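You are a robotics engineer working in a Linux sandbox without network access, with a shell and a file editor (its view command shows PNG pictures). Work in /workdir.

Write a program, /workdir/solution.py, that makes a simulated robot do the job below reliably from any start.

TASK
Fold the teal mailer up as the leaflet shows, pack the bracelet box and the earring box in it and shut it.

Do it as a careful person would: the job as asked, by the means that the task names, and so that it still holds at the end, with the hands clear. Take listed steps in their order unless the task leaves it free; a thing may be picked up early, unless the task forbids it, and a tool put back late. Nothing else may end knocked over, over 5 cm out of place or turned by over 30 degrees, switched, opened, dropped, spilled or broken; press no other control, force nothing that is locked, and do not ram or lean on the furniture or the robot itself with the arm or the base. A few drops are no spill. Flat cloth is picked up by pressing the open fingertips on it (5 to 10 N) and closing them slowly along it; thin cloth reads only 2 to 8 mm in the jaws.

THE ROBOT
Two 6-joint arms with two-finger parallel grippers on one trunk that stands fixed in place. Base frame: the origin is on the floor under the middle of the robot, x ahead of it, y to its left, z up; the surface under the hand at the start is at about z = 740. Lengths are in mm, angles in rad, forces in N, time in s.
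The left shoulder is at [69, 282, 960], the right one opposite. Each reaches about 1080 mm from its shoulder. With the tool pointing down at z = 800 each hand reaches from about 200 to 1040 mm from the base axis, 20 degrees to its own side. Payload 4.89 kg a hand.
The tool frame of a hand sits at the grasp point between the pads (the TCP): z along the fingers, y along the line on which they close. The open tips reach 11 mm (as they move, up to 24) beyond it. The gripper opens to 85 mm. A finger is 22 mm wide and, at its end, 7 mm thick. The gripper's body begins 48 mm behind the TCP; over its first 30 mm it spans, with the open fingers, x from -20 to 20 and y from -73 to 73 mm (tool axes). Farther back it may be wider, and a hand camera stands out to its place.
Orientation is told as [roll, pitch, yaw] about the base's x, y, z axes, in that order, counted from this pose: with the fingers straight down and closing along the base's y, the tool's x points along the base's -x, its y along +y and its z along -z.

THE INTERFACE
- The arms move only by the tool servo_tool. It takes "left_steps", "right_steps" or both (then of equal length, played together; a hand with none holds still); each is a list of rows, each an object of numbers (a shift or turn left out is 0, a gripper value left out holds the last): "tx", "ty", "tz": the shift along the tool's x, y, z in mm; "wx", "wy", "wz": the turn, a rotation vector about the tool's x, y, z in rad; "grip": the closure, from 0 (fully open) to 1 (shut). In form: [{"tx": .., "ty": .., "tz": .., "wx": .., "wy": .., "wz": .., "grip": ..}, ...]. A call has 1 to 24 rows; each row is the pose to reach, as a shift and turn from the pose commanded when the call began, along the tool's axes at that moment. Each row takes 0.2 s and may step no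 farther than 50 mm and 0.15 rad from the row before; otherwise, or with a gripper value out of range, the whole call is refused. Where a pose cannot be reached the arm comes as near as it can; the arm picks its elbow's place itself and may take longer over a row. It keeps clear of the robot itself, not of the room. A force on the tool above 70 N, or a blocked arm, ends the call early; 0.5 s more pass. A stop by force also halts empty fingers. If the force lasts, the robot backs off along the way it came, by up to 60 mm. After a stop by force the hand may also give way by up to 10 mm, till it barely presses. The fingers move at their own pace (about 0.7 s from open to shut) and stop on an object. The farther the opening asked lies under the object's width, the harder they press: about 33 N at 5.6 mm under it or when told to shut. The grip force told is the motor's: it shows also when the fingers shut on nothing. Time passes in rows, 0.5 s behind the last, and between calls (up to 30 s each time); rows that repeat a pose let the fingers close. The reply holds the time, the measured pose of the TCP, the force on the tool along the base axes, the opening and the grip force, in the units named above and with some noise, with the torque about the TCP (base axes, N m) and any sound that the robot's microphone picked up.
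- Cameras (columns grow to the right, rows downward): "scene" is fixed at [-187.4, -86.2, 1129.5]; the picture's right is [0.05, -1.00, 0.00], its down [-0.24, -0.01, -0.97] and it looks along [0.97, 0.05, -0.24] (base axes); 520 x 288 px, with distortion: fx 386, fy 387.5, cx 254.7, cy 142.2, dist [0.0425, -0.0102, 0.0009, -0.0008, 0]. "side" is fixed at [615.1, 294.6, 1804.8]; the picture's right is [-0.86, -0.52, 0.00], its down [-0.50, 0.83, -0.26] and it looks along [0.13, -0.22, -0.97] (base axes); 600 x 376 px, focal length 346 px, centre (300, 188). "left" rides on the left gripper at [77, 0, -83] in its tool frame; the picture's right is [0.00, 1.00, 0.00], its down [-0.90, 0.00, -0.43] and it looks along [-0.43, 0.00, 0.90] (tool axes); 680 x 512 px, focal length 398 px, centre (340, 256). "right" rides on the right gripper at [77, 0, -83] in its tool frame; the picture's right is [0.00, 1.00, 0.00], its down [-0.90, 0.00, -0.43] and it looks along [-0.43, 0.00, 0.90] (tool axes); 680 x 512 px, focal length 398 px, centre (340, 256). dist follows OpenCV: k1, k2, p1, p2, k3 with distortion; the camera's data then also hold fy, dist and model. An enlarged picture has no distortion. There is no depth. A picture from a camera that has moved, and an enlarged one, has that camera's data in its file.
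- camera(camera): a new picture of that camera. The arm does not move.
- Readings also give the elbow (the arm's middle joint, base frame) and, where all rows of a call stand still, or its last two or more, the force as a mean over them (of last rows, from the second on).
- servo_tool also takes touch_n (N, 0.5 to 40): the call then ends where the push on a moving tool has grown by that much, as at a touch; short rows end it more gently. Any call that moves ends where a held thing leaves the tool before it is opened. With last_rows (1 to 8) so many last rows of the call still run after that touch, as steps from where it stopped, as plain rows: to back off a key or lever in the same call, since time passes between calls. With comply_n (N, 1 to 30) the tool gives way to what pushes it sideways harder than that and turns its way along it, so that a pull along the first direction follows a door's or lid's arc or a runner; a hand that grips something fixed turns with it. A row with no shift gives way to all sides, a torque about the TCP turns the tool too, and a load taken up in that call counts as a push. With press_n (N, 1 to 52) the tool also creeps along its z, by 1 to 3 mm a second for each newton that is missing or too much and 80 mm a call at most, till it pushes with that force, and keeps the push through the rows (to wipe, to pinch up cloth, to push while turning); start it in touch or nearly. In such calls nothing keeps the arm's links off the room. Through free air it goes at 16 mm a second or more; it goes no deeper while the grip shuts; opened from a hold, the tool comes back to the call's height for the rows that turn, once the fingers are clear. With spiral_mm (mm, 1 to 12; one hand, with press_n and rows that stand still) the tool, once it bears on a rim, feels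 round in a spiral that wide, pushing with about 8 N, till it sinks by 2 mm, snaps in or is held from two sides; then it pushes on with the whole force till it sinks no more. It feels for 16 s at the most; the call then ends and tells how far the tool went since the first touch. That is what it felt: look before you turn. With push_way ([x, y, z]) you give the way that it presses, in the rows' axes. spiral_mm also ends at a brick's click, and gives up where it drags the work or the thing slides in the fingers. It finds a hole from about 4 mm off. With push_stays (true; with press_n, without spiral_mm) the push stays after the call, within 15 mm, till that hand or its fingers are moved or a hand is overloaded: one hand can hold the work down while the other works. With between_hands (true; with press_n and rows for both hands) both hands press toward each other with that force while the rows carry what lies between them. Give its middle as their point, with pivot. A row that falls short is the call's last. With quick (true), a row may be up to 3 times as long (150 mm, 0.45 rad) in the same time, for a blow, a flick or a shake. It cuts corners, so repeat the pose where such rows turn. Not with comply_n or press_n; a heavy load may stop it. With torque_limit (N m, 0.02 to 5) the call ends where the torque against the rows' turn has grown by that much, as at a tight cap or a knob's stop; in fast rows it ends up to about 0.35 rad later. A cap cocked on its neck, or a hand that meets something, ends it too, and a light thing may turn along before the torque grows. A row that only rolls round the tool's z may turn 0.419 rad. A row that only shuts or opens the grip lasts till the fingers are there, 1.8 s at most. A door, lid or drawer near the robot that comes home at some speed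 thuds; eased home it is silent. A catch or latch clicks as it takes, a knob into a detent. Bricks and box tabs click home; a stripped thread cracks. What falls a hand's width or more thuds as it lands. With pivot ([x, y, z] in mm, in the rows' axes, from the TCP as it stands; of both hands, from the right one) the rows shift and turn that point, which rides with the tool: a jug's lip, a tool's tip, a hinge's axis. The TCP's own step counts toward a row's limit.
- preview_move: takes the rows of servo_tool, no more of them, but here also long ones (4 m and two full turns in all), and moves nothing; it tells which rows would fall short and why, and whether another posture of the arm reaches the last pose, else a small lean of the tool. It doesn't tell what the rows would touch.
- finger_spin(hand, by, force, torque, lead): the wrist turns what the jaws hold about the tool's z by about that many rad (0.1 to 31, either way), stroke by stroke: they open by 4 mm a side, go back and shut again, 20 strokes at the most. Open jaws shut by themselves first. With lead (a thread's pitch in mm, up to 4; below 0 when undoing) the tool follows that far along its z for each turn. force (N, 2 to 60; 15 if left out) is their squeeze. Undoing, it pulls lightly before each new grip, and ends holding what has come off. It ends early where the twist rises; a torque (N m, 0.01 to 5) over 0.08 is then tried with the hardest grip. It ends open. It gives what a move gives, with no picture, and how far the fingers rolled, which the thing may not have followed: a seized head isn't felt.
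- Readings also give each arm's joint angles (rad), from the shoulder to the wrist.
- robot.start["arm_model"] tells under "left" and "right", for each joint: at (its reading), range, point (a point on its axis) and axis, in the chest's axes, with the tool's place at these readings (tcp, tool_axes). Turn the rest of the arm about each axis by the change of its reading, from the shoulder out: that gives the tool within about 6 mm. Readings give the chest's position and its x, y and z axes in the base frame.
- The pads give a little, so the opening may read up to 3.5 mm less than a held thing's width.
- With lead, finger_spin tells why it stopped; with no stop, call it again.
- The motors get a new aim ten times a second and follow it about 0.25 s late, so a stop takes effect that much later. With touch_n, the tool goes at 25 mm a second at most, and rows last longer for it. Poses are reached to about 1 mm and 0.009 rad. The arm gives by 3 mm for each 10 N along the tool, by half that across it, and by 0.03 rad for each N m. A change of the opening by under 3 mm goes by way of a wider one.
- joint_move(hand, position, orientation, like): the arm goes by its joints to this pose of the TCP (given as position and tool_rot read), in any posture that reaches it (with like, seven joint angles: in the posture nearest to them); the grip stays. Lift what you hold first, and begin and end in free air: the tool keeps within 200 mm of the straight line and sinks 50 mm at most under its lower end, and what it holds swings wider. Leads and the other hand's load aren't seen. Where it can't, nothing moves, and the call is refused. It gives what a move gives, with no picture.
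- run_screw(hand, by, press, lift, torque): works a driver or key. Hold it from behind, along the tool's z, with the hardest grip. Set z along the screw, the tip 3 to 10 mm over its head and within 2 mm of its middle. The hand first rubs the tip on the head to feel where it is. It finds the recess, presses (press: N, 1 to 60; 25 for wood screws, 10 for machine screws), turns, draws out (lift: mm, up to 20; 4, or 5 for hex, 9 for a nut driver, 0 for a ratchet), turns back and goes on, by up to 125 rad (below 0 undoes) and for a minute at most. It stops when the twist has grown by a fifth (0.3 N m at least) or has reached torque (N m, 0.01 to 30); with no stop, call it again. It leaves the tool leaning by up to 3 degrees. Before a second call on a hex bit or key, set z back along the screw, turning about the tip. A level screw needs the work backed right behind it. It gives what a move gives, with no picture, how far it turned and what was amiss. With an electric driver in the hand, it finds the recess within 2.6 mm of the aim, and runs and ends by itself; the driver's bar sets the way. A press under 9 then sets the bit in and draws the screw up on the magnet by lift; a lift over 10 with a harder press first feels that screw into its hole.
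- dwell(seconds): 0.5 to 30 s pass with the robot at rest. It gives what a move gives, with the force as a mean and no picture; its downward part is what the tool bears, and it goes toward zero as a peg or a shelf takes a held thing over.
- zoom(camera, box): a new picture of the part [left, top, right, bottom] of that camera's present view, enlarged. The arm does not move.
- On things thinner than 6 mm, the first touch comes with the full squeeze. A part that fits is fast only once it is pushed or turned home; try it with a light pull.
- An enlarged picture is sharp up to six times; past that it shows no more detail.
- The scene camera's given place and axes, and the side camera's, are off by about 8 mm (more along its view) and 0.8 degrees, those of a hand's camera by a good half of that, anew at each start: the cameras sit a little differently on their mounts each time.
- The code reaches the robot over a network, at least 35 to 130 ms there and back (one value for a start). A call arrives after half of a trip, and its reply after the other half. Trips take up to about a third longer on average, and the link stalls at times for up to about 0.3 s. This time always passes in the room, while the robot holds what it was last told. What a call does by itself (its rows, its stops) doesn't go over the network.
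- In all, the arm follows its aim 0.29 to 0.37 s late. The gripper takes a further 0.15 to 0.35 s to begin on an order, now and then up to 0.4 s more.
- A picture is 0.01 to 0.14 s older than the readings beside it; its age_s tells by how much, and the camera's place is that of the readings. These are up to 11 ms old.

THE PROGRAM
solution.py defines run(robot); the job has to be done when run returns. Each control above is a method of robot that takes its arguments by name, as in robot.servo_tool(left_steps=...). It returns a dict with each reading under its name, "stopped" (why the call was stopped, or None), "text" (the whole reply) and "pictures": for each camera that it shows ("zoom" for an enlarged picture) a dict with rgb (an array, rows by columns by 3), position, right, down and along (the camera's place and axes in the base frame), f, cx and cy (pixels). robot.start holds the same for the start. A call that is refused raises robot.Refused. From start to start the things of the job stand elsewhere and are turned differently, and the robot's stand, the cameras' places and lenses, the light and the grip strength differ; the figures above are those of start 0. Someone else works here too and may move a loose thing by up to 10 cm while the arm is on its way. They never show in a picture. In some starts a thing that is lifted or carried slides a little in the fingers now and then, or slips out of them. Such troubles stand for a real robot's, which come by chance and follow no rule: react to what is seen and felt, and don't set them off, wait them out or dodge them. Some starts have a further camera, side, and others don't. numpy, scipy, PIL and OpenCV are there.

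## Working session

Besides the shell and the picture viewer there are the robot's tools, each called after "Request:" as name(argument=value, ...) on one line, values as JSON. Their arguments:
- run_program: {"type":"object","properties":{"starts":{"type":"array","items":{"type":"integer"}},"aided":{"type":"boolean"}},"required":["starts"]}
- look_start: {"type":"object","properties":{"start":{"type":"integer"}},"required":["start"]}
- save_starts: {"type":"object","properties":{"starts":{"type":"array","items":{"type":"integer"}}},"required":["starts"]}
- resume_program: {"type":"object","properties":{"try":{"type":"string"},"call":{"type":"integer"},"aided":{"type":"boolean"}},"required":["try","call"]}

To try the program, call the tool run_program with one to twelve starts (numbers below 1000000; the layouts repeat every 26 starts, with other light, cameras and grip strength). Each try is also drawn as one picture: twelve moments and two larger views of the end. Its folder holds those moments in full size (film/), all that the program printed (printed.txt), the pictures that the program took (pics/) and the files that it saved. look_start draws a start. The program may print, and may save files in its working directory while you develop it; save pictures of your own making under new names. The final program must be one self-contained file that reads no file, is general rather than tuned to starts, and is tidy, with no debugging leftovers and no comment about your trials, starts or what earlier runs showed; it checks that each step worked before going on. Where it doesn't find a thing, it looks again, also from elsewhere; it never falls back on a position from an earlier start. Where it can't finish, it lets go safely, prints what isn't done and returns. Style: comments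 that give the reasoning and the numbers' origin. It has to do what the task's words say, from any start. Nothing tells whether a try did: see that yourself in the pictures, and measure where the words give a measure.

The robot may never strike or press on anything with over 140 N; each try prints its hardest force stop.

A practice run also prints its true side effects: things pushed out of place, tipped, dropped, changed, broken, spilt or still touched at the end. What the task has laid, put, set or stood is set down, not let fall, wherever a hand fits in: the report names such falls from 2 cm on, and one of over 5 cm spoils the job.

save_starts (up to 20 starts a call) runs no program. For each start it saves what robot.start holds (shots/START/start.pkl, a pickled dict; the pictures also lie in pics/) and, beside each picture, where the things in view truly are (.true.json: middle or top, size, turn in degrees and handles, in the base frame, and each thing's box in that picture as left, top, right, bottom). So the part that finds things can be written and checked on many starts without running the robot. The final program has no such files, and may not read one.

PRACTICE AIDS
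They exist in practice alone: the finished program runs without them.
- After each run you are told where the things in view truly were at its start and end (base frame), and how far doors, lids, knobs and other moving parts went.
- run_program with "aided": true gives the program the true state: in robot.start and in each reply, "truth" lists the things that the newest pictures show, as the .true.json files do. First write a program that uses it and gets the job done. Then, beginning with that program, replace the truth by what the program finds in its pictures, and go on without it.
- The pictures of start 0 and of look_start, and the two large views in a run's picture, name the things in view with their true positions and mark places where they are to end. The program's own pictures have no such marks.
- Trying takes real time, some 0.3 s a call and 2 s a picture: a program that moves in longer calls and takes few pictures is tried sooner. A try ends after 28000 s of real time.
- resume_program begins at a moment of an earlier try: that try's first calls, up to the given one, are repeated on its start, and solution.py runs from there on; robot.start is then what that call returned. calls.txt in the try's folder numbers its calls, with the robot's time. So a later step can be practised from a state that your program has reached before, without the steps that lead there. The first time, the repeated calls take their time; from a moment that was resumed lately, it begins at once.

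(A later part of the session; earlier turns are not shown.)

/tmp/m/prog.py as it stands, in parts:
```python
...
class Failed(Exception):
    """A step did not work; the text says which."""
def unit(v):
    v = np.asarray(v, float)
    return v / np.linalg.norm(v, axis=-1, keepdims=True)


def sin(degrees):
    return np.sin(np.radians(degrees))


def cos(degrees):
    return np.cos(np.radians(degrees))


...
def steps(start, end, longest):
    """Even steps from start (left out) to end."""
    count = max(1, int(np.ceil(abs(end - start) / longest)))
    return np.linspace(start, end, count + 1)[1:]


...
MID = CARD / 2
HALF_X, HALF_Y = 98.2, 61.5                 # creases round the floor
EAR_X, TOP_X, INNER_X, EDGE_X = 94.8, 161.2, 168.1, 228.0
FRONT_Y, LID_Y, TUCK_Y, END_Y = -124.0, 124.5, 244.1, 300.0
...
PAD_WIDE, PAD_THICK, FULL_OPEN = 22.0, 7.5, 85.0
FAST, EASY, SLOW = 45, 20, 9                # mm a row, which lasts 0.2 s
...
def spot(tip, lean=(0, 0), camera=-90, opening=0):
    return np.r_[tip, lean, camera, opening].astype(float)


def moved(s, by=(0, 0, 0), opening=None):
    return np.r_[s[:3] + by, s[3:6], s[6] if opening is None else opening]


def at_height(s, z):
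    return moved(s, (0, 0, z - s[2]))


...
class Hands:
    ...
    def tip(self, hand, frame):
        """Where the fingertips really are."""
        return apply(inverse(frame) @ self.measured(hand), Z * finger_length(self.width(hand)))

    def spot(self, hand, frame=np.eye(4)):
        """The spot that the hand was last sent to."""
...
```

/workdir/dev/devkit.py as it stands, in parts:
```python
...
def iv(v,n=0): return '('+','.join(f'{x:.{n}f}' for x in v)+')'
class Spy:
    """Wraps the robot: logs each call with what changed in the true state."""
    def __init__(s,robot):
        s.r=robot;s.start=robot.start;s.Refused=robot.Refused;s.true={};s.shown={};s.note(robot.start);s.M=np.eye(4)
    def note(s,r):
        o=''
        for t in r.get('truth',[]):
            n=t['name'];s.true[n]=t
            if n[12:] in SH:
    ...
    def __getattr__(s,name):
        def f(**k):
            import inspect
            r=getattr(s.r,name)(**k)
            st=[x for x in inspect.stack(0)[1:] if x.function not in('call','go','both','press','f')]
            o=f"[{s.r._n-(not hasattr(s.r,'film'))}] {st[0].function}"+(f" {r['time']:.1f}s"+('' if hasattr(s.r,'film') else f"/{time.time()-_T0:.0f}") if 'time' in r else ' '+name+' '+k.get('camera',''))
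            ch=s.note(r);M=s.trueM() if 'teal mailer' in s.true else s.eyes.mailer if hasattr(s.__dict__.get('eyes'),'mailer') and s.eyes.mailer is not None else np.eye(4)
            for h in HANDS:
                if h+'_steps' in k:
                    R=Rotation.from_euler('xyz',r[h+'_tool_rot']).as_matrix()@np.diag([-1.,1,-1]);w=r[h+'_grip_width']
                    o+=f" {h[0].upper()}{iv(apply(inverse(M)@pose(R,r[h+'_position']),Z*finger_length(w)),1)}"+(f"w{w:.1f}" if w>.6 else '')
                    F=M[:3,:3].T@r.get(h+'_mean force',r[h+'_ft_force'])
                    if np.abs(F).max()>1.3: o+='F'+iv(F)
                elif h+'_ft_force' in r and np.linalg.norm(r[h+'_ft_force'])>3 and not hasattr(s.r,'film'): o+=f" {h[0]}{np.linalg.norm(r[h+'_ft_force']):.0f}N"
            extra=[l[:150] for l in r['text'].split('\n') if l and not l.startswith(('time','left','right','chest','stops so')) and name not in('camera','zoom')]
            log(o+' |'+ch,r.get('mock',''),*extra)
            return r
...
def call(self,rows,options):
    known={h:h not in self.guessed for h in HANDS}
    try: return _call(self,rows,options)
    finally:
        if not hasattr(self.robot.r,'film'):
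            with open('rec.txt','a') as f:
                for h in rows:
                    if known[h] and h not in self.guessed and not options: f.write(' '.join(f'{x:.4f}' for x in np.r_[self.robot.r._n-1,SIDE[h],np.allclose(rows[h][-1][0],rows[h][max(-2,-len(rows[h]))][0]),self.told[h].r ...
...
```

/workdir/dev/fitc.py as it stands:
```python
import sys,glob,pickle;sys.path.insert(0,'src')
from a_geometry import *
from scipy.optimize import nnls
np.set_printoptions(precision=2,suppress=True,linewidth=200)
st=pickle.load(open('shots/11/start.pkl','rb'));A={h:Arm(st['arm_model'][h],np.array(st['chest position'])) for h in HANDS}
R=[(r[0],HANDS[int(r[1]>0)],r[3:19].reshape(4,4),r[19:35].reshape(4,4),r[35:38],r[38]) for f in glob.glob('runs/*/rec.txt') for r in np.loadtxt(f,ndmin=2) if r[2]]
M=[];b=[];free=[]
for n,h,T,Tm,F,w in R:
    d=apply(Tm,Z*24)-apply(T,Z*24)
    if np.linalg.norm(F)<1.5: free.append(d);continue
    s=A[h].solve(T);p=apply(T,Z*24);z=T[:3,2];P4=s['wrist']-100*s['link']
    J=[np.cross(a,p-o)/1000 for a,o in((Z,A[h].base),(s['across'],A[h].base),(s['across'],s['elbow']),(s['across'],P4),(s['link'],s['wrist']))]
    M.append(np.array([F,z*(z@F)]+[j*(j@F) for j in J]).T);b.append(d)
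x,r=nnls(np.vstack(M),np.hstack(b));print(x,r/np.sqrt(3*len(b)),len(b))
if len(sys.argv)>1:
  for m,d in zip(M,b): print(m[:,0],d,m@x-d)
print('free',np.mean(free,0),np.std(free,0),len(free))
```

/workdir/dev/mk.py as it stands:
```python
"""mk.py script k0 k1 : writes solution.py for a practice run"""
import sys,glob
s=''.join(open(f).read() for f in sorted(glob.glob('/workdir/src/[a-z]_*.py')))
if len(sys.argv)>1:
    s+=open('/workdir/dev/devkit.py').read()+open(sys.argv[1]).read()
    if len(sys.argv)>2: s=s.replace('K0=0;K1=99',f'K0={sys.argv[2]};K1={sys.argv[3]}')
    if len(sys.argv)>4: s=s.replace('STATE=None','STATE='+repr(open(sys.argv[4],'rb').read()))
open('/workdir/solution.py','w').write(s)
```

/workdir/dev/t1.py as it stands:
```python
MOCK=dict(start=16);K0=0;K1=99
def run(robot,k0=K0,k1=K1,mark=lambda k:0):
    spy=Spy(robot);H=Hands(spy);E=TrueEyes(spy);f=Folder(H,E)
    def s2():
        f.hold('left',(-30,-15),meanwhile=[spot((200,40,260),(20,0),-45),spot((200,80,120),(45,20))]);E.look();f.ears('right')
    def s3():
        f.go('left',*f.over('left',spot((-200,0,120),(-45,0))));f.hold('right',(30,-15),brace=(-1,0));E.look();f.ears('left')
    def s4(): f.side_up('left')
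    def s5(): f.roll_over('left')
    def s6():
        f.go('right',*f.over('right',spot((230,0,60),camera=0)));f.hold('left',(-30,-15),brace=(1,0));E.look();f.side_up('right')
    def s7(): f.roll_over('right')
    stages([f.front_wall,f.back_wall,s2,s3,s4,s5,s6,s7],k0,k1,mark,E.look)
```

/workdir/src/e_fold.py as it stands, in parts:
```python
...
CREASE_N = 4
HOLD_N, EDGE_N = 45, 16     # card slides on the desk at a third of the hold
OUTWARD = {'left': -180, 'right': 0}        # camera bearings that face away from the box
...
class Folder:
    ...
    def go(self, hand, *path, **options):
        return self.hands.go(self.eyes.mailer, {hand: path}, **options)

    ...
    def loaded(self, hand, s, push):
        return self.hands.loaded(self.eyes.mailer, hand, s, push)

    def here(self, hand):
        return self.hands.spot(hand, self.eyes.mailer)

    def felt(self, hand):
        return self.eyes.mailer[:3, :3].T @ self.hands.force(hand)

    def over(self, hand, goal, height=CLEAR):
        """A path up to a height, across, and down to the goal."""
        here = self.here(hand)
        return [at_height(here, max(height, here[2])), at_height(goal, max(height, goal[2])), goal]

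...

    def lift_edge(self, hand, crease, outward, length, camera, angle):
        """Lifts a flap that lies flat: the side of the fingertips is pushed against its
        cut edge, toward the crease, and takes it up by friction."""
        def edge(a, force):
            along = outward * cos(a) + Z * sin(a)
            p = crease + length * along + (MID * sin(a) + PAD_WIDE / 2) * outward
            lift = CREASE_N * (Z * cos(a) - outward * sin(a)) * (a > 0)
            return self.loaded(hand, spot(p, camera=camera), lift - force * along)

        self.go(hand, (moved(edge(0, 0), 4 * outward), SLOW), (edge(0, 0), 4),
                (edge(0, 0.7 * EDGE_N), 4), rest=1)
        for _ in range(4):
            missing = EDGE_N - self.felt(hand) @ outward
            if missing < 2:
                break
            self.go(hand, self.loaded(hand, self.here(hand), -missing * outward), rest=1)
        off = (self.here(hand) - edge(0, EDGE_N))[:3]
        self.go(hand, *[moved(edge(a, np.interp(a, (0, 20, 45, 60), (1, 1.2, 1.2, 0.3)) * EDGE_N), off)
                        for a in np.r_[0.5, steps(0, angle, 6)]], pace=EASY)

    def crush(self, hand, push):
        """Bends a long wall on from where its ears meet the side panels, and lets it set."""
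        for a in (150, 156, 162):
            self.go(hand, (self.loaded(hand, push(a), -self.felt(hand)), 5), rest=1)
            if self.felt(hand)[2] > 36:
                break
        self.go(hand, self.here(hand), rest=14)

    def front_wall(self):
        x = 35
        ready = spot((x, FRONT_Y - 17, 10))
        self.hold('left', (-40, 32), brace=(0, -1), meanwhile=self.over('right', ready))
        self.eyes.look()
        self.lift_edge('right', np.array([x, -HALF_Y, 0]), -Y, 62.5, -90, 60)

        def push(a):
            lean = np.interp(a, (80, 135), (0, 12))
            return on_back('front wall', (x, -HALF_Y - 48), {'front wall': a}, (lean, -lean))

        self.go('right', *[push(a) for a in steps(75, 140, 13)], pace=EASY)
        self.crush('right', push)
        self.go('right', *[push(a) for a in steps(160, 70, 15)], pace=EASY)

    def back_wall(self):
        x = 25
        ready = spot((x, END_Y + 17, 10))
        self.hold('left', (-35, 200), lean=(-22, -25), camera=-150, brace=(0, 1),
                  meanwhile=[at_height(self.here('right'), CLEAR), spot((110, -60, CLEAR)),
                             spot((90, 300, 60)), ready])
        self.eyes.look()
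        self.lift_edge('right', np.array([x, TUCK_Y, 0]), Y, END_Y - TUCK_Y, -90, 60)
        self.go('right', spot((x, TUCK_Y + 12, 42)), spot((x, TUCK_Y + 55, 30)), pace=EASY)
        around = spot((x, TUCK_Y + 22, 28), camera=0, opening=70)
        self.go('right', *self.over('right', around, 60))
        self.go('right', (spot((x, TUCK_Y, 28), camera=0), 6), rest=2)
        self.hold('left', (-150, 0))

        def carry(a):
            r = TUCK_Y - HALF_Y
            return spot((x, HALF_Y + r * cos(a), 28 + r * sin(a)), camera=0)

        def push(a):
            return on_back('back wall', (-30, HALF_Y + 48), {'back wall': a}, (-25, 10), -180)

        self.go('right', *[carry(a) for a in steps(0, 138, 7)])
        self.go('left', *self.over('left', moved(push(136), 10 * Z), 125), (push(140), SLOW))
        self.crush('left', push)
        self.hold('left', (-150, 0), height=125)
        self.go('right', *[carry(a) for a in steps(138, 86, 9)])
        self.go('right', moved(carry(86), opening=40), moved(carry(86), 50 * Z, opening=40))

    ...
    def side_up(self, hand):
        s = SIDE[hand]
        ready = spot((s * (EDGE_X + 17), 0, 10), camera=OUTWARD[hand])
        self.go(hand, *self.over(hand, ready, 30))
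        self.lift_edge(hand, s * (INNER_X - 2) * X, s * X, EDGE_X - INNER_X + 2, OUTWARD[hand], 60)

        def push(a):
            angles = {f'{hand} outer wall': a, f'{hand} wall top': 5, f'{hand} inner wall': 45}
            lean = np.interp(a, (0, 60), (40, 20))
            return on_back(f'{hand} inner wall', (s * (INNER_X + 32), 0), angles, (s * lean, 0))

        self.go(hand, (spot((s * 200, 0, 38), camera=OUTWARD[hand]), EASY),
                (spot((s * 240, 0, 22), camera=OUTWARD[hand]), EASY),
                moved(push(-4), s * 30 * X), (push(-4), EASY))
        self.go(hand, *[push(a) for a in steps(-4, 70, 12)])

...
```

Request:
run_program(starts=[16,15], aided=true)

```text
start 16: the program ran to its end; ended at 90 s after 37 calls; force stops 1, the hardest at 70 N; side effects: mailer is still touched; picture: runs/016_start16/film.png
truly, at the start (base frame, mm): teal mailer middle [566.0, -188.0, 741.0], turned -90.0 degrees; bracelet box middle [769.0, 112.0, 753.0], turned 125.0 degrees; teal mailer inside top [570.0, -188.0, 743.0], turned -90.0 degrees; earring box middle [832.0, 22.0, 753.0], turned 35.0 degrees; teal mailer right outer wall middle [565.0, -318.0, 741.0], turned to 0.0 degrees (shut 90.0, open 0.0); teal mailer right wall top middle [565.0, -353.0, 741.0], turned to 0.0 degrees (shut 90.0, open 0.0); teal mailer right back ear middle [657.0, -311.0, 741.0], turned to 0.0 degrees (shut 90.0, open 0.0); teal mailer right front ear middle [474.0, -310.0, 741.0], turned to -0.0 degrees (shut 90.0, open 0.0); teal mailer right inner wall middle [565.0, -387.0, 741.0], turned to 0.0 degrees (shut 90.0, open 0.0); teal mailer back wall middle [659.0, -189.0, 741.0], turned to -0.0 degrees (shut 90.0, open 0.0);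 teal mailer front wall middle [473.0, -187.0, 741.0], turned to 0.0 degrees (shut 90.0, open 0.0); teal mailer left inner wall middle [568.0, 11.0, 741.0], turned to 0.0 degrees (shut 90.0, open 0.0); teal mailer right lid wing middle [751.0, -300.0, 741.0], turned to 0.0 degrees (shut 90.0, open 0.0); teal mailer left wall top middle [567.0, -23.0, 741.0], turned to 0.0 degrees (shut 90.0, open 0.0); wooden order tray middle [792.0, 79.0, 744.0], turned 35.0 degrees; teal mailer lid middle [751.0, -189.0, 741.0], turned to 0.0 degrees (shut 90.0, open 0.0)
truly, at the end (base frame, mm): teal mailer middle [567.0, -175.0, 741.0], turned -93.0 degrees; bracelet box middle [769.0, 112.0, 753.0], turned 125.0 degrees; teal mailer inside top [571.0, -176.0, 743.0], turned -93.0 degrees; earring box middle [832.0, 22.0, 753.0], turned 35.0 degrees; teal mailer right front ear middle [471.0, -293.0, 750.0], turned to -1.2 degrees (shut 90.0, open 0.0); teal mailer front wall middle [476.0, -171.0, 750.0], turned to 16.6 degrees (shut 90.0, open 0.0); teal mailer left outer wall middle [574.0, -46.0, 742.0], turned to 0.5 degrees (shut 90.0, open 0.0); teal mailer right wall top middle [559.0, -340.0, 742.0], turned to -0.1 degrees (shut 90.0, open 0.0); teal mailer right inner wall middle [557.0, -374.0, 742.0], turned to -0.1 degrees (shut 90.0, open 0.0); teal mailer right outer wall middle [561.0, -305.0, 742.0], turned to 0.1 degrees (shut 90.0, open 0.0); teal mailer left front ear middle [483.0, -49.0, 750.0], turned to 0.0 degrees (shut 90.0, open 0.0); teal mailer back wall middle [660.0, -180.0, 742.0], turned to 0.0 degrees (shut 90.0, open 0.0); teal mailer left wall top middle [576.0, -11.0, 742.0], turned to 0.6 degrees (shut 90.0, open 0.0); teal mailer left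 back ear middle [665.0, -58.0, 742.0], turned to 0.2 degrees (shut 90.0, open 0.0); teal mailer left inner wall middle [578.0, 23.0, 743.0], turned to -0.0 degrees (shut 90.0, open 0.0); teal mailer right back ear middle [653.0, -302.0, 742.0], turned to 0.0 degrees (shut 90.0, open 0.0)
truly, parts that move: teal mailer right outer wall turns from 90 (shut) to 0 (open) degrees: 0 at the start, 0 to 0.1 on the way, 0.1 at the end; teal mailer right wall top turns from 90 (shut) to 0 (open) degrees: 0 at the start, -0.1 to 0 on the way, -0.1 at the end; teal mailer right back ear turns from 90 (shut) to 0 (open) degrees: 0 at the start, 0 to 0 on the way, 0 at the end; teal mailer right front ear turns from 90 (shut) to 0 (open) degrees: -0 at the start, -1.2 to -0 on the way, -1.2 at the end; teal mailer right inner wall turns from 90 (shut) to 0 (open) degrees: 0 at the start, -0.1 to 0 on the way, -0.1 at the end; teal mailer back wall turns from 90 (shut) to 0 (open) degrees: -0 at the start, -0.1 to -0 on the way, 0 at the end; teal mailer front wall turns from 90 (shut) to 0 (open) degrees: 0 at the start, 0 to 21.6 on the way, 16.6 at the end; teal mailer left inner wall turns from 90 (shut) to 0 (open) degrees: 0 at the start, 0 to 0 on the way, -0 at the end

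start 15: the program ran to its end; ended at 29 s after 14 calls; force stops 0; side effects: mailer lid is still touched; picture: runs/016_start15/film.png
truly, at the start (base frame, mm): teal mailer middle [556.0, 184.0, 741.0], turned -83.0 degrees; bracelet box middle [528.0, 596.0, 753.0], turned -146.0 degrees; teal mailer inside top [560.0, 185.0, 743.0], turned -83.0 degrees; earring box middle [620.0, 657.0, 753.0], turned 124.0 degrees; wooden order tray middle [562.0, 618.0, 744.0], turned 124.0 degrees; teal mailer left inner wall middle [533.0, 382.0, 741.0], turned to 0.0 degrees (shut 90.0, open 0.0); teal mailer left wall top middle [537.0, 348.0, 741.0], turned to 0.0 degrees (shut 90.0, open 0.0); teal mailer right front ear middle [480.0, 52.0, 741.0], turned to -0.0 degrees (shut 90.0, open 0.0); teal mailer left outer wall middle [541.0, 313.0, 741.0], turned to 0.0 degrees (shut 90.0, open 0.0); teal mailer front wall middle [464.0, 173.0, 741.0], turned to 0.0 degrees (shut 90.0, open 0.0); teal mailer left front ear middle [451.0, 295.0, 741.0], turned to -0.0 degrees (shut 90.0, open 0.0); teal mailer right outer wall middle [572.0, 55.0, 741.0], turned to 0.0 degrees (shut 90.0, open 0.0); teal mailer right wall top middle [576.0, 20.0, 741.0], turned to 0.0 degrees (shut 90.0, open 0.0); teal mailer right inner wall middle [580.0, -14.0, 741.0], turned to 0.0 degrees (shut 90.0, open 0.0); teal mailer left back ear middle [633.0, 317.0, 741.0], turned to 0.0 degrees (shut 90.0, open 0.0); teal mailer right back ear middle [662.0, 73.0, 741.0], turned to 0.0 degrees (shut 90.0, open 0.0)
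truly, at the end (base frame, mm): teal mailer middle [555.0, 184.0, 742.0], turned -83.0 degrees; bracelet box middle [528.0, 596.0, 753.0], turned -146.0 degrees; teal mailer inside top [559.0, 185.0, 743.0], turned -83.0 degrees; earring box middle [620.0, 657.0, 753.0], turned 124.0 degrees; teal mailer lid middle [738.0, 208.0, 741.0], turned to 0.0 degrees (shut 90.0, open 0.0); teal mailer left lid wing middle [724.0, 318.0, 741.0], turned to 0.0 degrees (shut 90.0, open 0.0); teal mailer tuck flap middle [825.0, 219.0, 741.0], turned to 0.0 degrees (shut 90.0, open 0.0); teal mailer right lid wing middle [753.0, 99.0, 741.0], turned to 0.0 degrees (shut 90.0, open 0.0); teal mailer back wall middle [647.0, 196.0, 741.0], turned to -0.0 degrees (shut 90.0, open 0.0); teal mailer left back ear middle [630.0, 317.0, 742.0], turned to 0.1 degrees (shut 90.0, open 0.0); teal mailer right back ear middle [662.0, 75.0, 742.0], turned to 0.0 degrees (shut 90.0, open 0.0); teal mailer left outer wall middle [538.0, 313.0, 742.0], turned to 0.0 degrees (shut 90.0, open 0.0); teal mailer left wall top middle [534.0, 348.0, 742.0], turned to -0.0 degrees (shut 90.0, open 0.0); teal mailer left inner wall middle [529.0, 382.0, 742.0], turned to -0.0 degrees (shut 90.0, open 0.0); teal mailer right outer wall middle [572.0, 55.0, 742.0], turned to 0.2 degrees (shut 90.0, open 0.0); teal mailer right wall top middle [576.0, 21.0, 742.0], turned to -0.0 degrees (shut 90.0, open 0.0)
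truly, parts that move: teal mailer left inner wall turns from 90 (shut) to 0 (open) degrees: 0 at the start, 0 to 0 on the way, -0 at the end; teal mailer left wall top turns from 90 (shut) to 0 (open) degrees: 0 at the start, 0 to 0 on the way, -0 at the end; teal mailer right front ear turns from 90 (shut) to 0 (open) degrees: -0 at the start, -0 to -0 on the way, -0 at the end; teal mailer left outer wall turns from 90 (shut) to 0 (open) degrees: 0 at the start, 0 to 0.1 on the way, 0 at the end; teal mailer front wall turns from 90 (shut) to 0 (open) degrees: 0 at the start, 0 to 22.2 on the way, 22.2 at the end; teal mailer left front ear turns from 90 (shut) to 0 (open) degrees: -0 at the start, -0 to -0 on the way, 0 at the end; teal mailer right outer wall turns from 90 (shut) to 0 (open) degrees: 0 at the start, 0 to 0.2 on the way, 0.2 at the end; teal mailer right wall top turns from 90 (shut) to 0 (open) degrees: 0 at the start, 0 to 0 on the way, -0 at the end
```

```bash
cd /workdir; for d in $(ls -d runs/* | tail -2); do echo $d; cut -c1-170 $d/log.txt; done; python dev/fitc.py
```

```text
runs/016_start15
--- stage 0
[2] hold 4.1s L(-39.8,31.0,6.2)F(-1,2,27) R(36.5,-145.1,10.1) | 
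[3] hold 5.2s L(-39.8,30.9,6.0)F(-4,8,46) | 
[4] hold 6.3s L(-39.8,30.9,6.0)F(2,8,46) | 
[5] lift_edge 8.2s R(35.5,-135.1,1.0)F(-3,-7,-0) | 
[6] lift_edge 9.3s R(36.5,-135.3,0.9)F(-1,-14,0) | 
[7] lift_edge 10.4s R(36.7,-135.1,0.9)F(2,-16,0) | 
[8] lift_edge 14.2s R(34.9,-101.2,54.7) | F=22 
[9] front_wall 16.1s R(34.3,-31.5,38.0) | 
[10] crush 17.4s R(33.9,-24.8,30.8) | 
[11] crush 18.7s R(34.3,-20.1,26.5) | 
[12] crush 20.0s R(34.7,-17.3,19.7) | 
[13] crush 23.8s R(34.6,-17.3,19.8) | 
[14] front_wall 25.7s R(33.4,-91.6,43.1) | 
--- stage 1
[15] hold 29.0s L(-35.3,202.0,8.4)F(0,1,8) R(95.6,242.2,63.5) | 
EXC Failed('a hand could not get to where it was needed') ['back_wall:489', 'hold:436', 'both:409', 'go:335', 'call:619', 'call:371']
runs/016_start16
--- stage 0
[2] hold 4.6s L(-40.7,30.1,6.4)F(-0,-0,33) R(34.4,-142.8,9.5) | 
[3] hold 5.7s L(-40.7,30.0,6.4)F(-1,5,44) | 
[4] lift_edge 7.7s R(34.9,-135.5,0.5)F(1,-9,2) | 
[5] lift_edge 8.8s R(35.3,-135.2,0.6)F(-0,-14,0) | 
[6] lift_edge 11.8s R(34.5,-103.2,54.5) | F=22 
[7] front_wall 13.7s R(35.0,-30.9,37.4) | 
[8] crush 15.2s R(33.9,-23.8,30.9) | 
[9] crush 16.6s R(34.3,-20.2,26.2) | 
[10] crush 17.9s R(34.5,-17.5,20.5) | 
[11] crush 21.6s R(34.5,-17.5,20.5) | 
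[12] front_wall 24.5s R(34.7,-88.9,43.2) | 
--- stage 1
[13] hold 29.2s L(-35.6,202.0,8.0)F(0,2,29) R(25.1,319.1,10.0) | teal(564,-188,742,-90,0) 
[14] hold 30.3s L(-35.6,202.0,7.9)F(1,-4,42) | 
[15] hold 31.5s L(-35.6,201.9,7.9)F(1,-8,46) | 
[16] lift_edge 33.2s R(25.9,312.2,0.8)F(-0,16,-0) | 
[17] lift_edge 37.1s R(25.2,283.6,47.2) | tuck=23 
[18] back_wall 38.8s R(24.9,299.1,28.3) | 
[19] back_wall 42.4s R(24.5,266.6,28.2)w70.4 | 
[20] back_wall 44.5s R(24.6,244.8,28.7) | 
[21] hold 48.0s L(-150.7,-0.2,6.0)F(-4,1,30) | 
[22] hold 49.2s L(-150.7,-0.2,5.8)F(1,1,44) | Lt=2 
[23] back_wall 54.9s R(25.0,-74.5,150.1) | 
[24] back_wall 57.8s L(-28.9,30.6,39.5) | teal(563,-186,742,-90,0) 
[25] crush 59.2s L(-28.7,24.3,33.4) | 
[26] crush 60.5s L(-27.8,21.6,29.5) | 
[27] crush 61.8s L(-27.5,18.7,23.6) | 
[28] crush 65.6s L(-27.5,18.8,23.7) | 
[29] hold 68.9s L(-149.1,0.2,6.1)F(-0,2,30) | 
[30] hold 70.0s L(-149.1,0.2,5.9)F(-1,-2,43) | 
[31] back_wall 72.0s R(27.2,75.0,210.1) | 
[32] back_wall 73.3s R(26.6,75.8,260.3)w40.0 | 
--- stage 2
[33] hold 77.2s L(-28.5,-14.5,6.4)F(2,3,30) R(199.9,80.7,119.2) | 
[34] hold 78.3s L(-28.5,-14.6,6.3)F(-1,-1,43) | 
[35] ears 81.2s R(123.4,99.0,14.2) |  the right wrist leant on something, up to 9 N
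[36] ears 86.0s R(59.0,36.7,17.4) | 
[37] ears 88.1s R(168.0,26.5,19.4) | 
[38] ears 90.3s R(163.5,-94.1,13.4) | teal(567,-175,741,-93,0) F=17  stopped in row 7 (left hand): the force on the tool passed its limit at 70 N (the readings are from a
EXC Failed('a move was stopped (stopped in row 7 (left hand): the force on the tool passed its limit at 70 N (the readings are from after the stop); the commanded pose isTraceback (most recent call last):
  File "/workdir/dev/fitc.py", line 14, in <module>
    x,r=nnls(np.vstack(M),np.hstack(b));print(x,r/np.sqrt(3*len(b)),len(b))
             ~~~~~~~~~^^^
    return _nx.concatenate(arrs, 0, dtype=dtype, casting=casting)
           ~~~~~~~~~~~~~~~^^^^^^^^^^^^^^^^^^^^^^^^^^^^^^^^^^^^^^^
ValueError: need at least one array to concatenate
```

```bash
cd /workdir && ls runs/016_start16; head -c 600 runs/016_start16/rec.txt; python - <<'E'
p='src/e_fold.py';s=open(p).read()
a=s.index("    def lift_edge(");b=s.index("    def crush(")
s=s[:a]+'''    def lift_edge(self, hand, crease, outward, length, camera):
        """Lifts a flap that lies flat: the side of the fingertips is pushed against its
        cut edge, toward the crease, and takes it up by friction. Let go at 42 degrees, it
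        stays at about 20. The result is a path on which a finger then raises it to 65."""
        def edge(a, force):
            along = outward * cos(a) + Z * sin(a)
            p = crease + length * along + (MID * sin(a) + PAD_WIDE / 2) * outward
            lift = CREASE_N * (Z * cos(a) - outward * sin(a)) * (a > 0)
            return self.loaded(hand, spot(p, camera=camera), lift - force * along)

        beside = moved(edge(0, 0), 4 * outward)
        for _ in range(4):
            self.go(hand, (beside, SLOW), (edge(0, 0), 4), (edge(0, 0.8 * EDGE_N), 4), rest=1)
            for _ in range(4):
                missing = EDGE_N - self.felt(hand) @ outward
                if missing < 3:
                    break
                self.go(hand, self.loaded(hand, self.here(hand), -missing * outward), rest=1)
            off = (self.here(hand) - edge(0, EDGE_N))[:3]
            self.go(hand, *[moved(edge(a, EDGE_N), off) for a in steps(0, 42, 6)], pace=EASY)
            lifted = self.felt(hand) @ outward > CREASE_N / 2
            self.go(hand, at_height(beside, 0.6 * length), pace=EASY)
            if lifted:
                return [crease + outward * length * r + z * Z
                        for r, z in ((1.05, 3), (0.91, 3), (0.7, 20), (0.42, 30))]
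        raise Failed('a flap would not come up from the desk')

'''+s[b:]
s=s.replace("""        self.lift_edge('right', np.array([x, -HALF_Y, 0]), -Y, 62.5, -90, 60)
""","""        rise = self.lift_edge('right', np.array([x, -HALF_Y, 0]), -Y, 62.5, -90)
        self.go('right', *[spot(p - PAD_WIDE / 2 * Y) for p in rise], pace=12)
""")
s=s.replace("""        self.lift_edge('right', np.array([x, TUCK_Y, 0]), Y, END_Y - TUCK_Y, -90, 60)
        self.go('right', spot((x, TUCK_Y + 12, 42)), spot((x, TUCK_Y + 55, 30)), pace=EASY)
        around = spot((x, TUCK_Y + 22, 28), camera=0, opening=70)
        self.go('right', *self.over('right', around, 60))
""","""        rise = self.lift_edge('right', np.array([x, TUCK_Y, 0]), Y, END_Y - TUCK_Y, -90)
        around = [spot(p - 35 * Y, camera=0, opening=70) for p in rise]
        self.go('right', at_height(around[0], 50), *[(s, 12) for s in around])
""")
s=s.replace("""        self.lift_edge(hand, s * (INNER_X - 2) * X, s * X, EDGE_X - INNER_X + 2, OUTWARD[hand], 60)
""","""        rise = self.lift_edge(hand, s * (INNER_X - 2) * X, s * X, EDGE_X - INNER_X + 2, OUTWARD[hand])
        self.go(hand, *[spot(p + PAD_WIDE / 2 * s * X, camera=OUTWARD[hand]) for p in rise], pace=12)
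""")
s=s.replace("(spot((s * 200, 0, 38), camera=OUTWARD[hand]), EASY),\n                ","")
open(p,'w').write(s)
E
python dev/run.py dev/t1.py 0 5 | cut -c1-190 | grep -v hold
```

```text
calls.txt
film
film.png
log.txt
pics
printed.txt
solution.py
--- stage 0
[3] lift_edge 7.4s R(35.3,-135.0,0.1)F(-0,-12,1) | 
[4] lift_edge 8.4s R(35.3,-134.9,0.2)F(1,-15,0) | 
[5] lift_edge 10.4s R(35.1,-120.8,41.0)F(2,-12,5) | F=41 
[6] lift_edge 11.4s R(34.4,-140.0,37.6) | F=15 
[7] front_wall 13.6s R(32.9,-104.6,30.9)F(-0,-7,4) | teal(568,-188,741,-89,0) F=60 
[8] front_wall 15.4s R(34.5,-35.2,39.0)F(-0,-5,2) | F=136 
[9] crush 16.8s R(34.6,-30.1,33.6)F(-1,-17,10) | F=143 LFe=-4 RFe=-4 
[10] crush 18.0s R(34.3,-29.2,32.1)F(1,-28,26) | teal(571,-190,741,-88,0) LFe=-6 RFe=-6 
[11] crush 19.4s R(34.1,-28.1,30.4)F(3,-42,53) | teal(572,-190,741,-87,0) F=145 LFe=-10 RFe=-10 
[12] crush 23.0s R(34.0,-20.4,16.9)F(2,-8,14) | F=163 LFe=-89 RFe=-89 
[13] front_wall 25.0s R(28.2,-97.2,42.8) | F=92 LFe=-48 RFe=-48 
--- stage 1
[16] lift_edge 31.8s R(25.4,311.1,0.2)F(-0,14,0) | 
[17] lift_edge 33.8s R(25.4,298.0,37.1)F(0,14,6) | tuck=41 
[18] lift_edge 34.8s R(25.0,314.4,33.9) | tuck=16 
[19] back_wall 39.6s R(25.1,235.2,33.3)w70.6F(-0,7,4) | tuck=63 
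[20] back_wall 41.4s R(25.0,244.5,30.3)w2.7F(1,-1,4) | tuck=89 
[23] back_wall 50.4s R(25.1,-74.5,152.6)w2.7F(-0,1,2) | B=134 lid=6 tuck=-50 
[24] back_wall 53.2s L(-31.0,31.9,41.3)F(0,1,2) | B=137 lid=2 
[25] crush 54.6s L(-30.8,28.9,37.9)F(0,7,10) | B=142 lid=-5 tuck=-46 LBe=-3 RBe=-3 
[26] crush 56.0s L(-30.5,27.7,36.3)F(0,14,22) | teal(567,-189,741,-86,0) lid=-8 LBe=-5 RBe=-5 
[27] crush 57.4s L(-30.1,27.0,34.7)F(-0,22,42) | B=144 LBe=-7 RBe=-7 
[28] crush 61.0s L(-30.1,27.1,34.5)F(-1,22,41) | lid=-9 LBe=-10 RBe=-10 
[31] back_wall 67.0s R(25.6,75.3,212.9)w2.7F(-2,-0,4) | B=85 tuck=4 
[32] back_wall 68.2s R(26.1,74.3,260.5)w40.0 | lid=0 tuck=2 
--- stage 2
[35] ears 74.6s R(124.0,96.1,14.7) | left_coup>F
[36] ears 79.2s R(61.3,36.7,19.4)F(2,-1,0) | B=77 RBe=154 left_coup>F
[37] ears 81.0s R(169.6,26.3,18.8) | RBe=88 left_coup>F
[38] ears 83.0s R(123.1,-98.0,14.9) | RFe=-67 left_coup>F
[39] ears 87.6s R(60.4,-36.9,19.2) | RFe=-48 left_coup>F
[40] ears 89.4s R(169.1,-26.7,18.8) | left_coup>F
--- stage 3
[41] s3 93.2s L(-199.9,0.7,120.7) | left_coup>F
[44] ears 100.6s L(-123.3,98.2,14.4) | right_coup>F
[45] ears 105.2s L(-60.7,37.7,18.4)F(-2,-1,0) | B=75 LBe=155 right_coup>F
[46] ears 107.0s L(-169.8,27.9,19.3) | LBe=88 right_coup>F
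[47] ears 109.0s L(-124.0,-95.8,14.7) | LFe=-65 right_coup>F
[48] ears 113.6s L(-60.6,-35.8,19.1) | LFe=-48 right_coup>F
[49] ears 115.4s L(-169.7,-25.4,18.7) | right_coup>F
--- stage 4
[50] side_up 119.0s L(-246.0,1.2,11.0) | right_coup>F
[51] lift_edge 121.0s L(-239.1,1.2,1.1)F(-9,-0,0) | right_coup>F
[52] lift_edge 122.0s L(-239.1,1.3,1.2)F(-15,-0,0) | right_coup>F
[53] lift_edge 124.0s L(-223.4,1.2,43.0)F(-13,0,9) | Lt=12 Li=31 right_coup>F
[54] lift_edge 125.0s L(-243.5,1.1,38.0) | Lt=0 Li=9 right_coup>F
[55] side_up 127.2s L(-207.5,0.3,31.4)F(-4,0,2) | teal(567,-191,741,-87,0) Lt=21 Li=41 right_coup>F
[56] side_up 131.2s L(-210.3,-2.7,14.5) | teal(569,-201,741,-87,0) Lo=3 Lt=8 Li=21 right_coup>F
[57] side_up 133.2s L(-123.9,-2.7,98.7)F(-2,-1,2) | Lo=60 Lt=19 Li=34 
--- stage 5
[58] roll_over 134.6s L(-87.0,0.3,74.4)w38.0F(-1,-2,4) | F=86 Lo=88 Lt=33 Li=40 
[59] roll_over 135.6s L(-85.1,0.3,62.9)w38.2F(-0,-2,5) | Lo=87 Lt=54 
[60] roll_over 136.8s L(-82.5,1.2,50.0)w38.1F(-0,-1,7) | B=77 LBe=92 Lo=89 Lt=60 Li=58 
[61] roll_over 138.2s L(-81.9,1.6,31.8)w38.5F(-1,-0,6) | LBe=89 Lt=51 Li=91 
[62] roll_over 141.0s L(-89.6,1.6,31.0)w22.1F(15,1,2) | teal(569,-198,741,-87,0) F=84 Lt=46 Li=113 
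[63] roll_over 142.0s L(-90.7,1.6,32.1)w30.7F(8,-1,6) | Li=110 
[64] roll_over 143.0s L(-93.1,0.7,94.6)w30.0 | LBe=87 Lo=51 Lt=31 Li=63 

36s real, sim 0..143s, peak 69Nhead: cannot open 'runs/016_start16/rec.txt' for reading: No such file or directory
```

```bash
cd /workdir && python - <<'E'
p='src/e_fold.py';s=open(p).read()
s=s.replace("((1.05, 3), (0.91, 3), (0.7, 20), (0.42, 30))","((1.05, 3), (0.93, 3), (0.76, 26), (0.42, 40))")
s=s.replace("""        self.go(hand, *[spot(p + PAD_WIDE / 2 * s * X, camera=OUTWARD[hand]) for p in rise], pace=12)
""","""        rise.append(np.array([s * (INNER_X - 4), 0, 40]))
        self.go(hand, *[spot(p + PAD_WIDE / 2 * s * X, camera=OUTWARD[hand]) for p in rise], pace=12)
""")
a=s.index("    def crush(");b=s.index("    def front_wall(")
s=s[:a]+'''    def crush(self, hand, push, way):
        """Bends a long wall on from where its ears meet the side panels, and lets it set."""
        for force in (14, 22, 28, 34, 38):
            self.go(hand, (self.loaded(hand, self.here(hand), force * unit(way) + self.felt(hand)), 5), rest=1)
            if self.hands.tip(hand, self.eyes.mailer)[2] < push(150)[2]:
                break
        self.go(hand, self.here(hand), rest=14)

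'''+s[b:]
s=s.replace("self.crush('right', push)","self.crush('right', push, (0, 0.3, -1))").replace("self.crush('left', push)","self.crush('left', push, (0, -0.25, -1))")
s=s.replace("(spot((x, TUCK_Y, 28), camera=0), 6), rest=2)","(spot((x, TUCK_Y, 28), camera=0), 6), rest=1)")
open(p,'w').write(s)
p='dev/devkit.py';s=open(p).read()
s=s.replace("hasattr(s.r,'film')","ismock(s.r)").replace("hasattr(self.robot.r,'film')","ismock(self.robot.r)").replace("class Spy:","def ismock(r): return type(r).__module__=='mock'\nclass Spy:")
open(p,'w').write(s)
E
python dev/run.py dev/t1.py 0 4 | cut -c1-190 | grep -v 'hold\|lift_edge'; python dev/mk.py dev/t1.py 0 5
```

```text
--- stage 0
[7] front_wall 14.0s R(34.6,-101.6,41.0)F(-0,-7,4) | F=64 
[8] front_wall 15.8s R(35.5,-32.4,39.1)F(-0,-5,2) | F=138 
[9] crush 17.0s R(35.5,-31.9,36.6)F(-0,-1,7) | F=140 
[10] crush 18.2s R(35.5,-31.1,33.6)F(-0,-2,14) | F=142 LFe=-4 RFe=-4 
[11] crush 19.4s R(35.5,-30.6,32.2)F(-0,-6,23) | 
[12] crush 20.4s R(35.5,-30.3,31.6)F(-0,-9,31) | LFe=-6 RFe=-6 
[13] crush 21.4s R(35.5,-30.3,31.2)F(0,-11,35) | F=144 
[14] crush 25.0s R(35.4,-30.7,30.9)F(0,-11,35) | LFe=-8 RFe=-8 
[15] front_wall 26.8s R(34.7,-89.5,42.8) | F=87 LFe=-0 RFe=-0 
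--- stage 1
[21] back_wall 41.4s R(25.0,233.5,40.5)w70.3F(-1,4,-1) | tuck=65 
[22] back_wall 42.8s R(25.2,244.6,32.5)w2.7F(1,-3,8) | tuck=89 
[25] back_wall 51.8s R(25.0,-75.1,153.4)w2.7F(-1,-2,6) | B=133 lid=9 tuck=-51 
[26] back_wall 54.6s L(-31.0,31.6,41.5)F(0,1,3) | B=137 lid=2 tuck=-50 
[27] crush 55.8s L(-30.9,30.3,38.5)F(0,1,8) | B=140 lid=-2 LBe=-2 RBe=-2 
[28] crush 57.0s L(-30.7,29.1,36.6)F(-0,3,18) | B=142 lid=-5 tuck=-47 LBe=-4 RBe=-4 
[29] crush 58.2s L(-30.6,28.8,35.7)F(0,6,26) | 
[30] crush 59.2s L(-30.5,28.6,35.1)F(0,8,32) | LBe=-6 RBe=-6 
[31] crush 60.2s L(-30.4,28.6,34.7)F(0,9,36) | lid=-7 
[32] crush 63.8s L(-30.4,28.8,34.5)F(0,10,35) | 
[35] back_wall 69.8s R(25.1,73.9,214.9)w2.7F(-3,0,8) | B=84 tuck=3 
[36] back_wall 71.0s R(25.8,72.4,260.5)w40.0 | lid=1 tuck=1 
--- stage 2
[39] ears 77.4s R(124.1,96.5,14.6) | 
[40] ears 82.0s R(61.3,36.4,19.4)F(2,-1,0) | B=77 RBe=154 
[41] ears 83.8s R(169.5,25.9,18.8) | RBe=88 
[42] ears 85.8s R(122.7,-97.9,15.0) | 
[43] ears 90.4s R(61.1,-36.2,19.4)F(2,1,0) | F=79 RFe=154 
[44] ears 92.2s R(169.1,-26.3,18.8) | RFe=88 
--- stage 3
[45] s3 96.0s L(-200.0,1.0,120.6) | 
[48] ears 103.4s L(-123.2,98.1,14.4) | 
[49] ears 108.0s L(-60.7,37.6,18.3)F(-2,-1,0) | B=75 LBe=155 
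[50] ears 109.8s L(-169.8,27.7,19.4) | LBe=88 
[51] ears 111.8s L(-123.8,-95.9,14.5) | 
[52] ears 116.4s L(-61.3,-35.3,19.2)F(-2,1,0) | LFe=153 
[53] ears 118.2s L(-169.8,-25.4,18.8) | LFe=87 
--- stage 4
[54] side_up 121.8s L(-246.1,1.2,11.0) | 
[59] side_up 130.8s L(-177.7,0.8,40.8)F(-6,-0,2) | Lo=7 Lt=40 Li=43 
[60] side_up 135.2s L(-198.2,0.9,14.6) | Lo=3 Lt=17 Li=21 
[61] side_up 137.2s L(-111.9,0.3,97.9)F(-2,1,0) | Lo=67 Lt=25 Li=26 

39s real, sim 0..137s, peak 44N
```

Request:
run_program(starts=[16], aided=true)

```text
start 16: the program ran to its end; ended at 169 s after 68 calls; force stops 0; side effects: mailer is still touched; mailer left inner is still touched; picture: runs/017_start16/film.png
truly, at the start (base frame, mm): teal mailer middle [566.0, -188.0, 741.0], turned -90.0 degrees; bracelet box middle [769.0, 112.0, 753.0], turned 125.0 degrees; teal mailer inside top [570.0, -188.0, 743.0], turned -90.0 degrees; earring box middle [832.0, 22.0, 753.0], turned 35.0 degrees; teal mailer right outer wall middle [565.0, -318.0, 741.0], turned to 0.0 degrees (shut 90.0, open 0.0); teal mailer right wall top middle [565.0, -353.0, 741.0], turned to 0.0 degrees (shut 90.0, open 0.0); teal mailer right back ear middle [657.0, -311.0, 741.0], turned to 0.0 degrees (shut 90.0, open 0.0); teal mailer right front ear middle [474.0, -310.0, 741.0], turned to -0.0 degrees (shut 90.0, open 0.0); teal mailer right inner wall middle [565.0, -387.0, 741.0], turned to 0.0 degrees (shut 90.0, open 0.0); teal mailer back wall middle [659.0, -189.0, 741.0], turned to -0.0 degrees (shut 90.0, open 0.0); teal mailer front wall middle [473.0, -187.0, 741.0], turned to 0.0 degrees (shut 90.0, open 0.0); teal mailer left inner wall middle [568.0, 11.0, 741.0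], turned to 0.0 degrees (shut 90.0, open 0.0); teal mailer right lid wing middle [751.0, -300.0, 741.0], turned to 0.0 degrees (shut 90.0, open 0.0); teal mailer left wall top middle [567.0, -23.0, 741.0], turned to 0.0 degrees (shut 90.0, open 0.0); wooden order tray middle [792.0, 79.0, 744.0], turned 35.0 degrees; teal mailer lid middle [751.0, -189.0, 741.0], turned to 0.0 degrees (shut 90.0, open 0.0)
truly, at the end (base frame, mm): teal mailer middle [566.0, -186.0, 741.0], turned -90.0 degrees; bracelet box middle [769.0, 112.0, 753.0], turned 125.0 degrees; teal mailer inside top [570.0, -186.0, 743.0], turned -90.0 degrees; earring box middle [832.0, 22.0, 753.0], turned 35.0 degrees; teal mailer left inner wall middle [566.0, -88.0, 805.0], turned to 93.1 degrees (shut 90.0, open 0.0); teal mailer left wall top middle [566.0, -58.0, 801.0], turned to 22.2 degrees (shut 90.0, open 0.0); teal mailer left outer wall middle [566.0, -73.0, 770.0], turned to 62.2 degrees (shut 90.0, open 0.0); teal mailer front wall middle [501.0, -186.0, 772.0], turned to 82.3 degrees (shut 90.0, open 0.0); teal mailer right front ear middle [528.0, -284.0, 775.0], turned to 83.8 degrees (shut 90.0, open 0.0); teal mailer left back ear middle [604.0, -90.0, 775.0], turned to 88.5 degrees (shut 90.0, open 0.0); teal mailer left front ear middle [528.0, -90.0, 775.0], turned to 88.3 degrees (shut 90.0, open 0.0); teal mailer right back ear middle [605.0, -284.0, 775.0], turned to 83.6 degrees (shut 90.0, open 0.0); teal mailer left lid wing middle [648.0, -75.0, 864.0], turned to 0.6 degrees (shut 90.0, open 0.0); teal mailer back wall middle [632.0, -185.0, 773.0], turned to 82.3 degrees (shut 90.0, open 0.0); teal mailer right outer wall middle [567.0, -316.0, 742.0], turned to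 0.1 degrees (shut 90.0, open 0.0); teal mailer lid middle [648.0, -185.0, 863.0], turned to -3.7 degrees (shut 90.0, open 0.0)
truly, parts that move: teal mailer right outer wall turns from 90 (shut) to 0 (open) degrees: 0 at the start, 0 to 0.1 on the way, 0.1 at the end; teal mailer right wall top turns from 90 (shut) to 0 (open) degrees: 0 at the start, 0 to 0 on the way, -0 at the end; teal mailer right back ear turns from 90 (shut) to 0 (open) degrees: 0 at the start, -44.6 to 156 on the way, 83.6 at the end; teal mailer right front ear turns from 90 (shut) to 0 (open) degrees: -0 at the start, -29.1 to 156.6 on the way, 83.8 at the end; teal mailer right inner wall turns from 90 (shut) to 0 (open) degrees: 0 at the start, 0 to 0 on the way, 0 at the end; teal mailer back wall turns from 90 (shut) to 0 (open) degrees: -0 at the start, -0.1 to 152.7 on the way, 82.3 at the end; teal mailer front wall turns from 90 (shut) to 0 (open) degrees: 0 at the start, 0 to 147.4 on the way, 82.3 at the end; teal mailer left inner wall turns from 90 (shut) to 0 (open) degrees: 0 at the start, 0 to 115.1 on the way, 93.1 at the end
```

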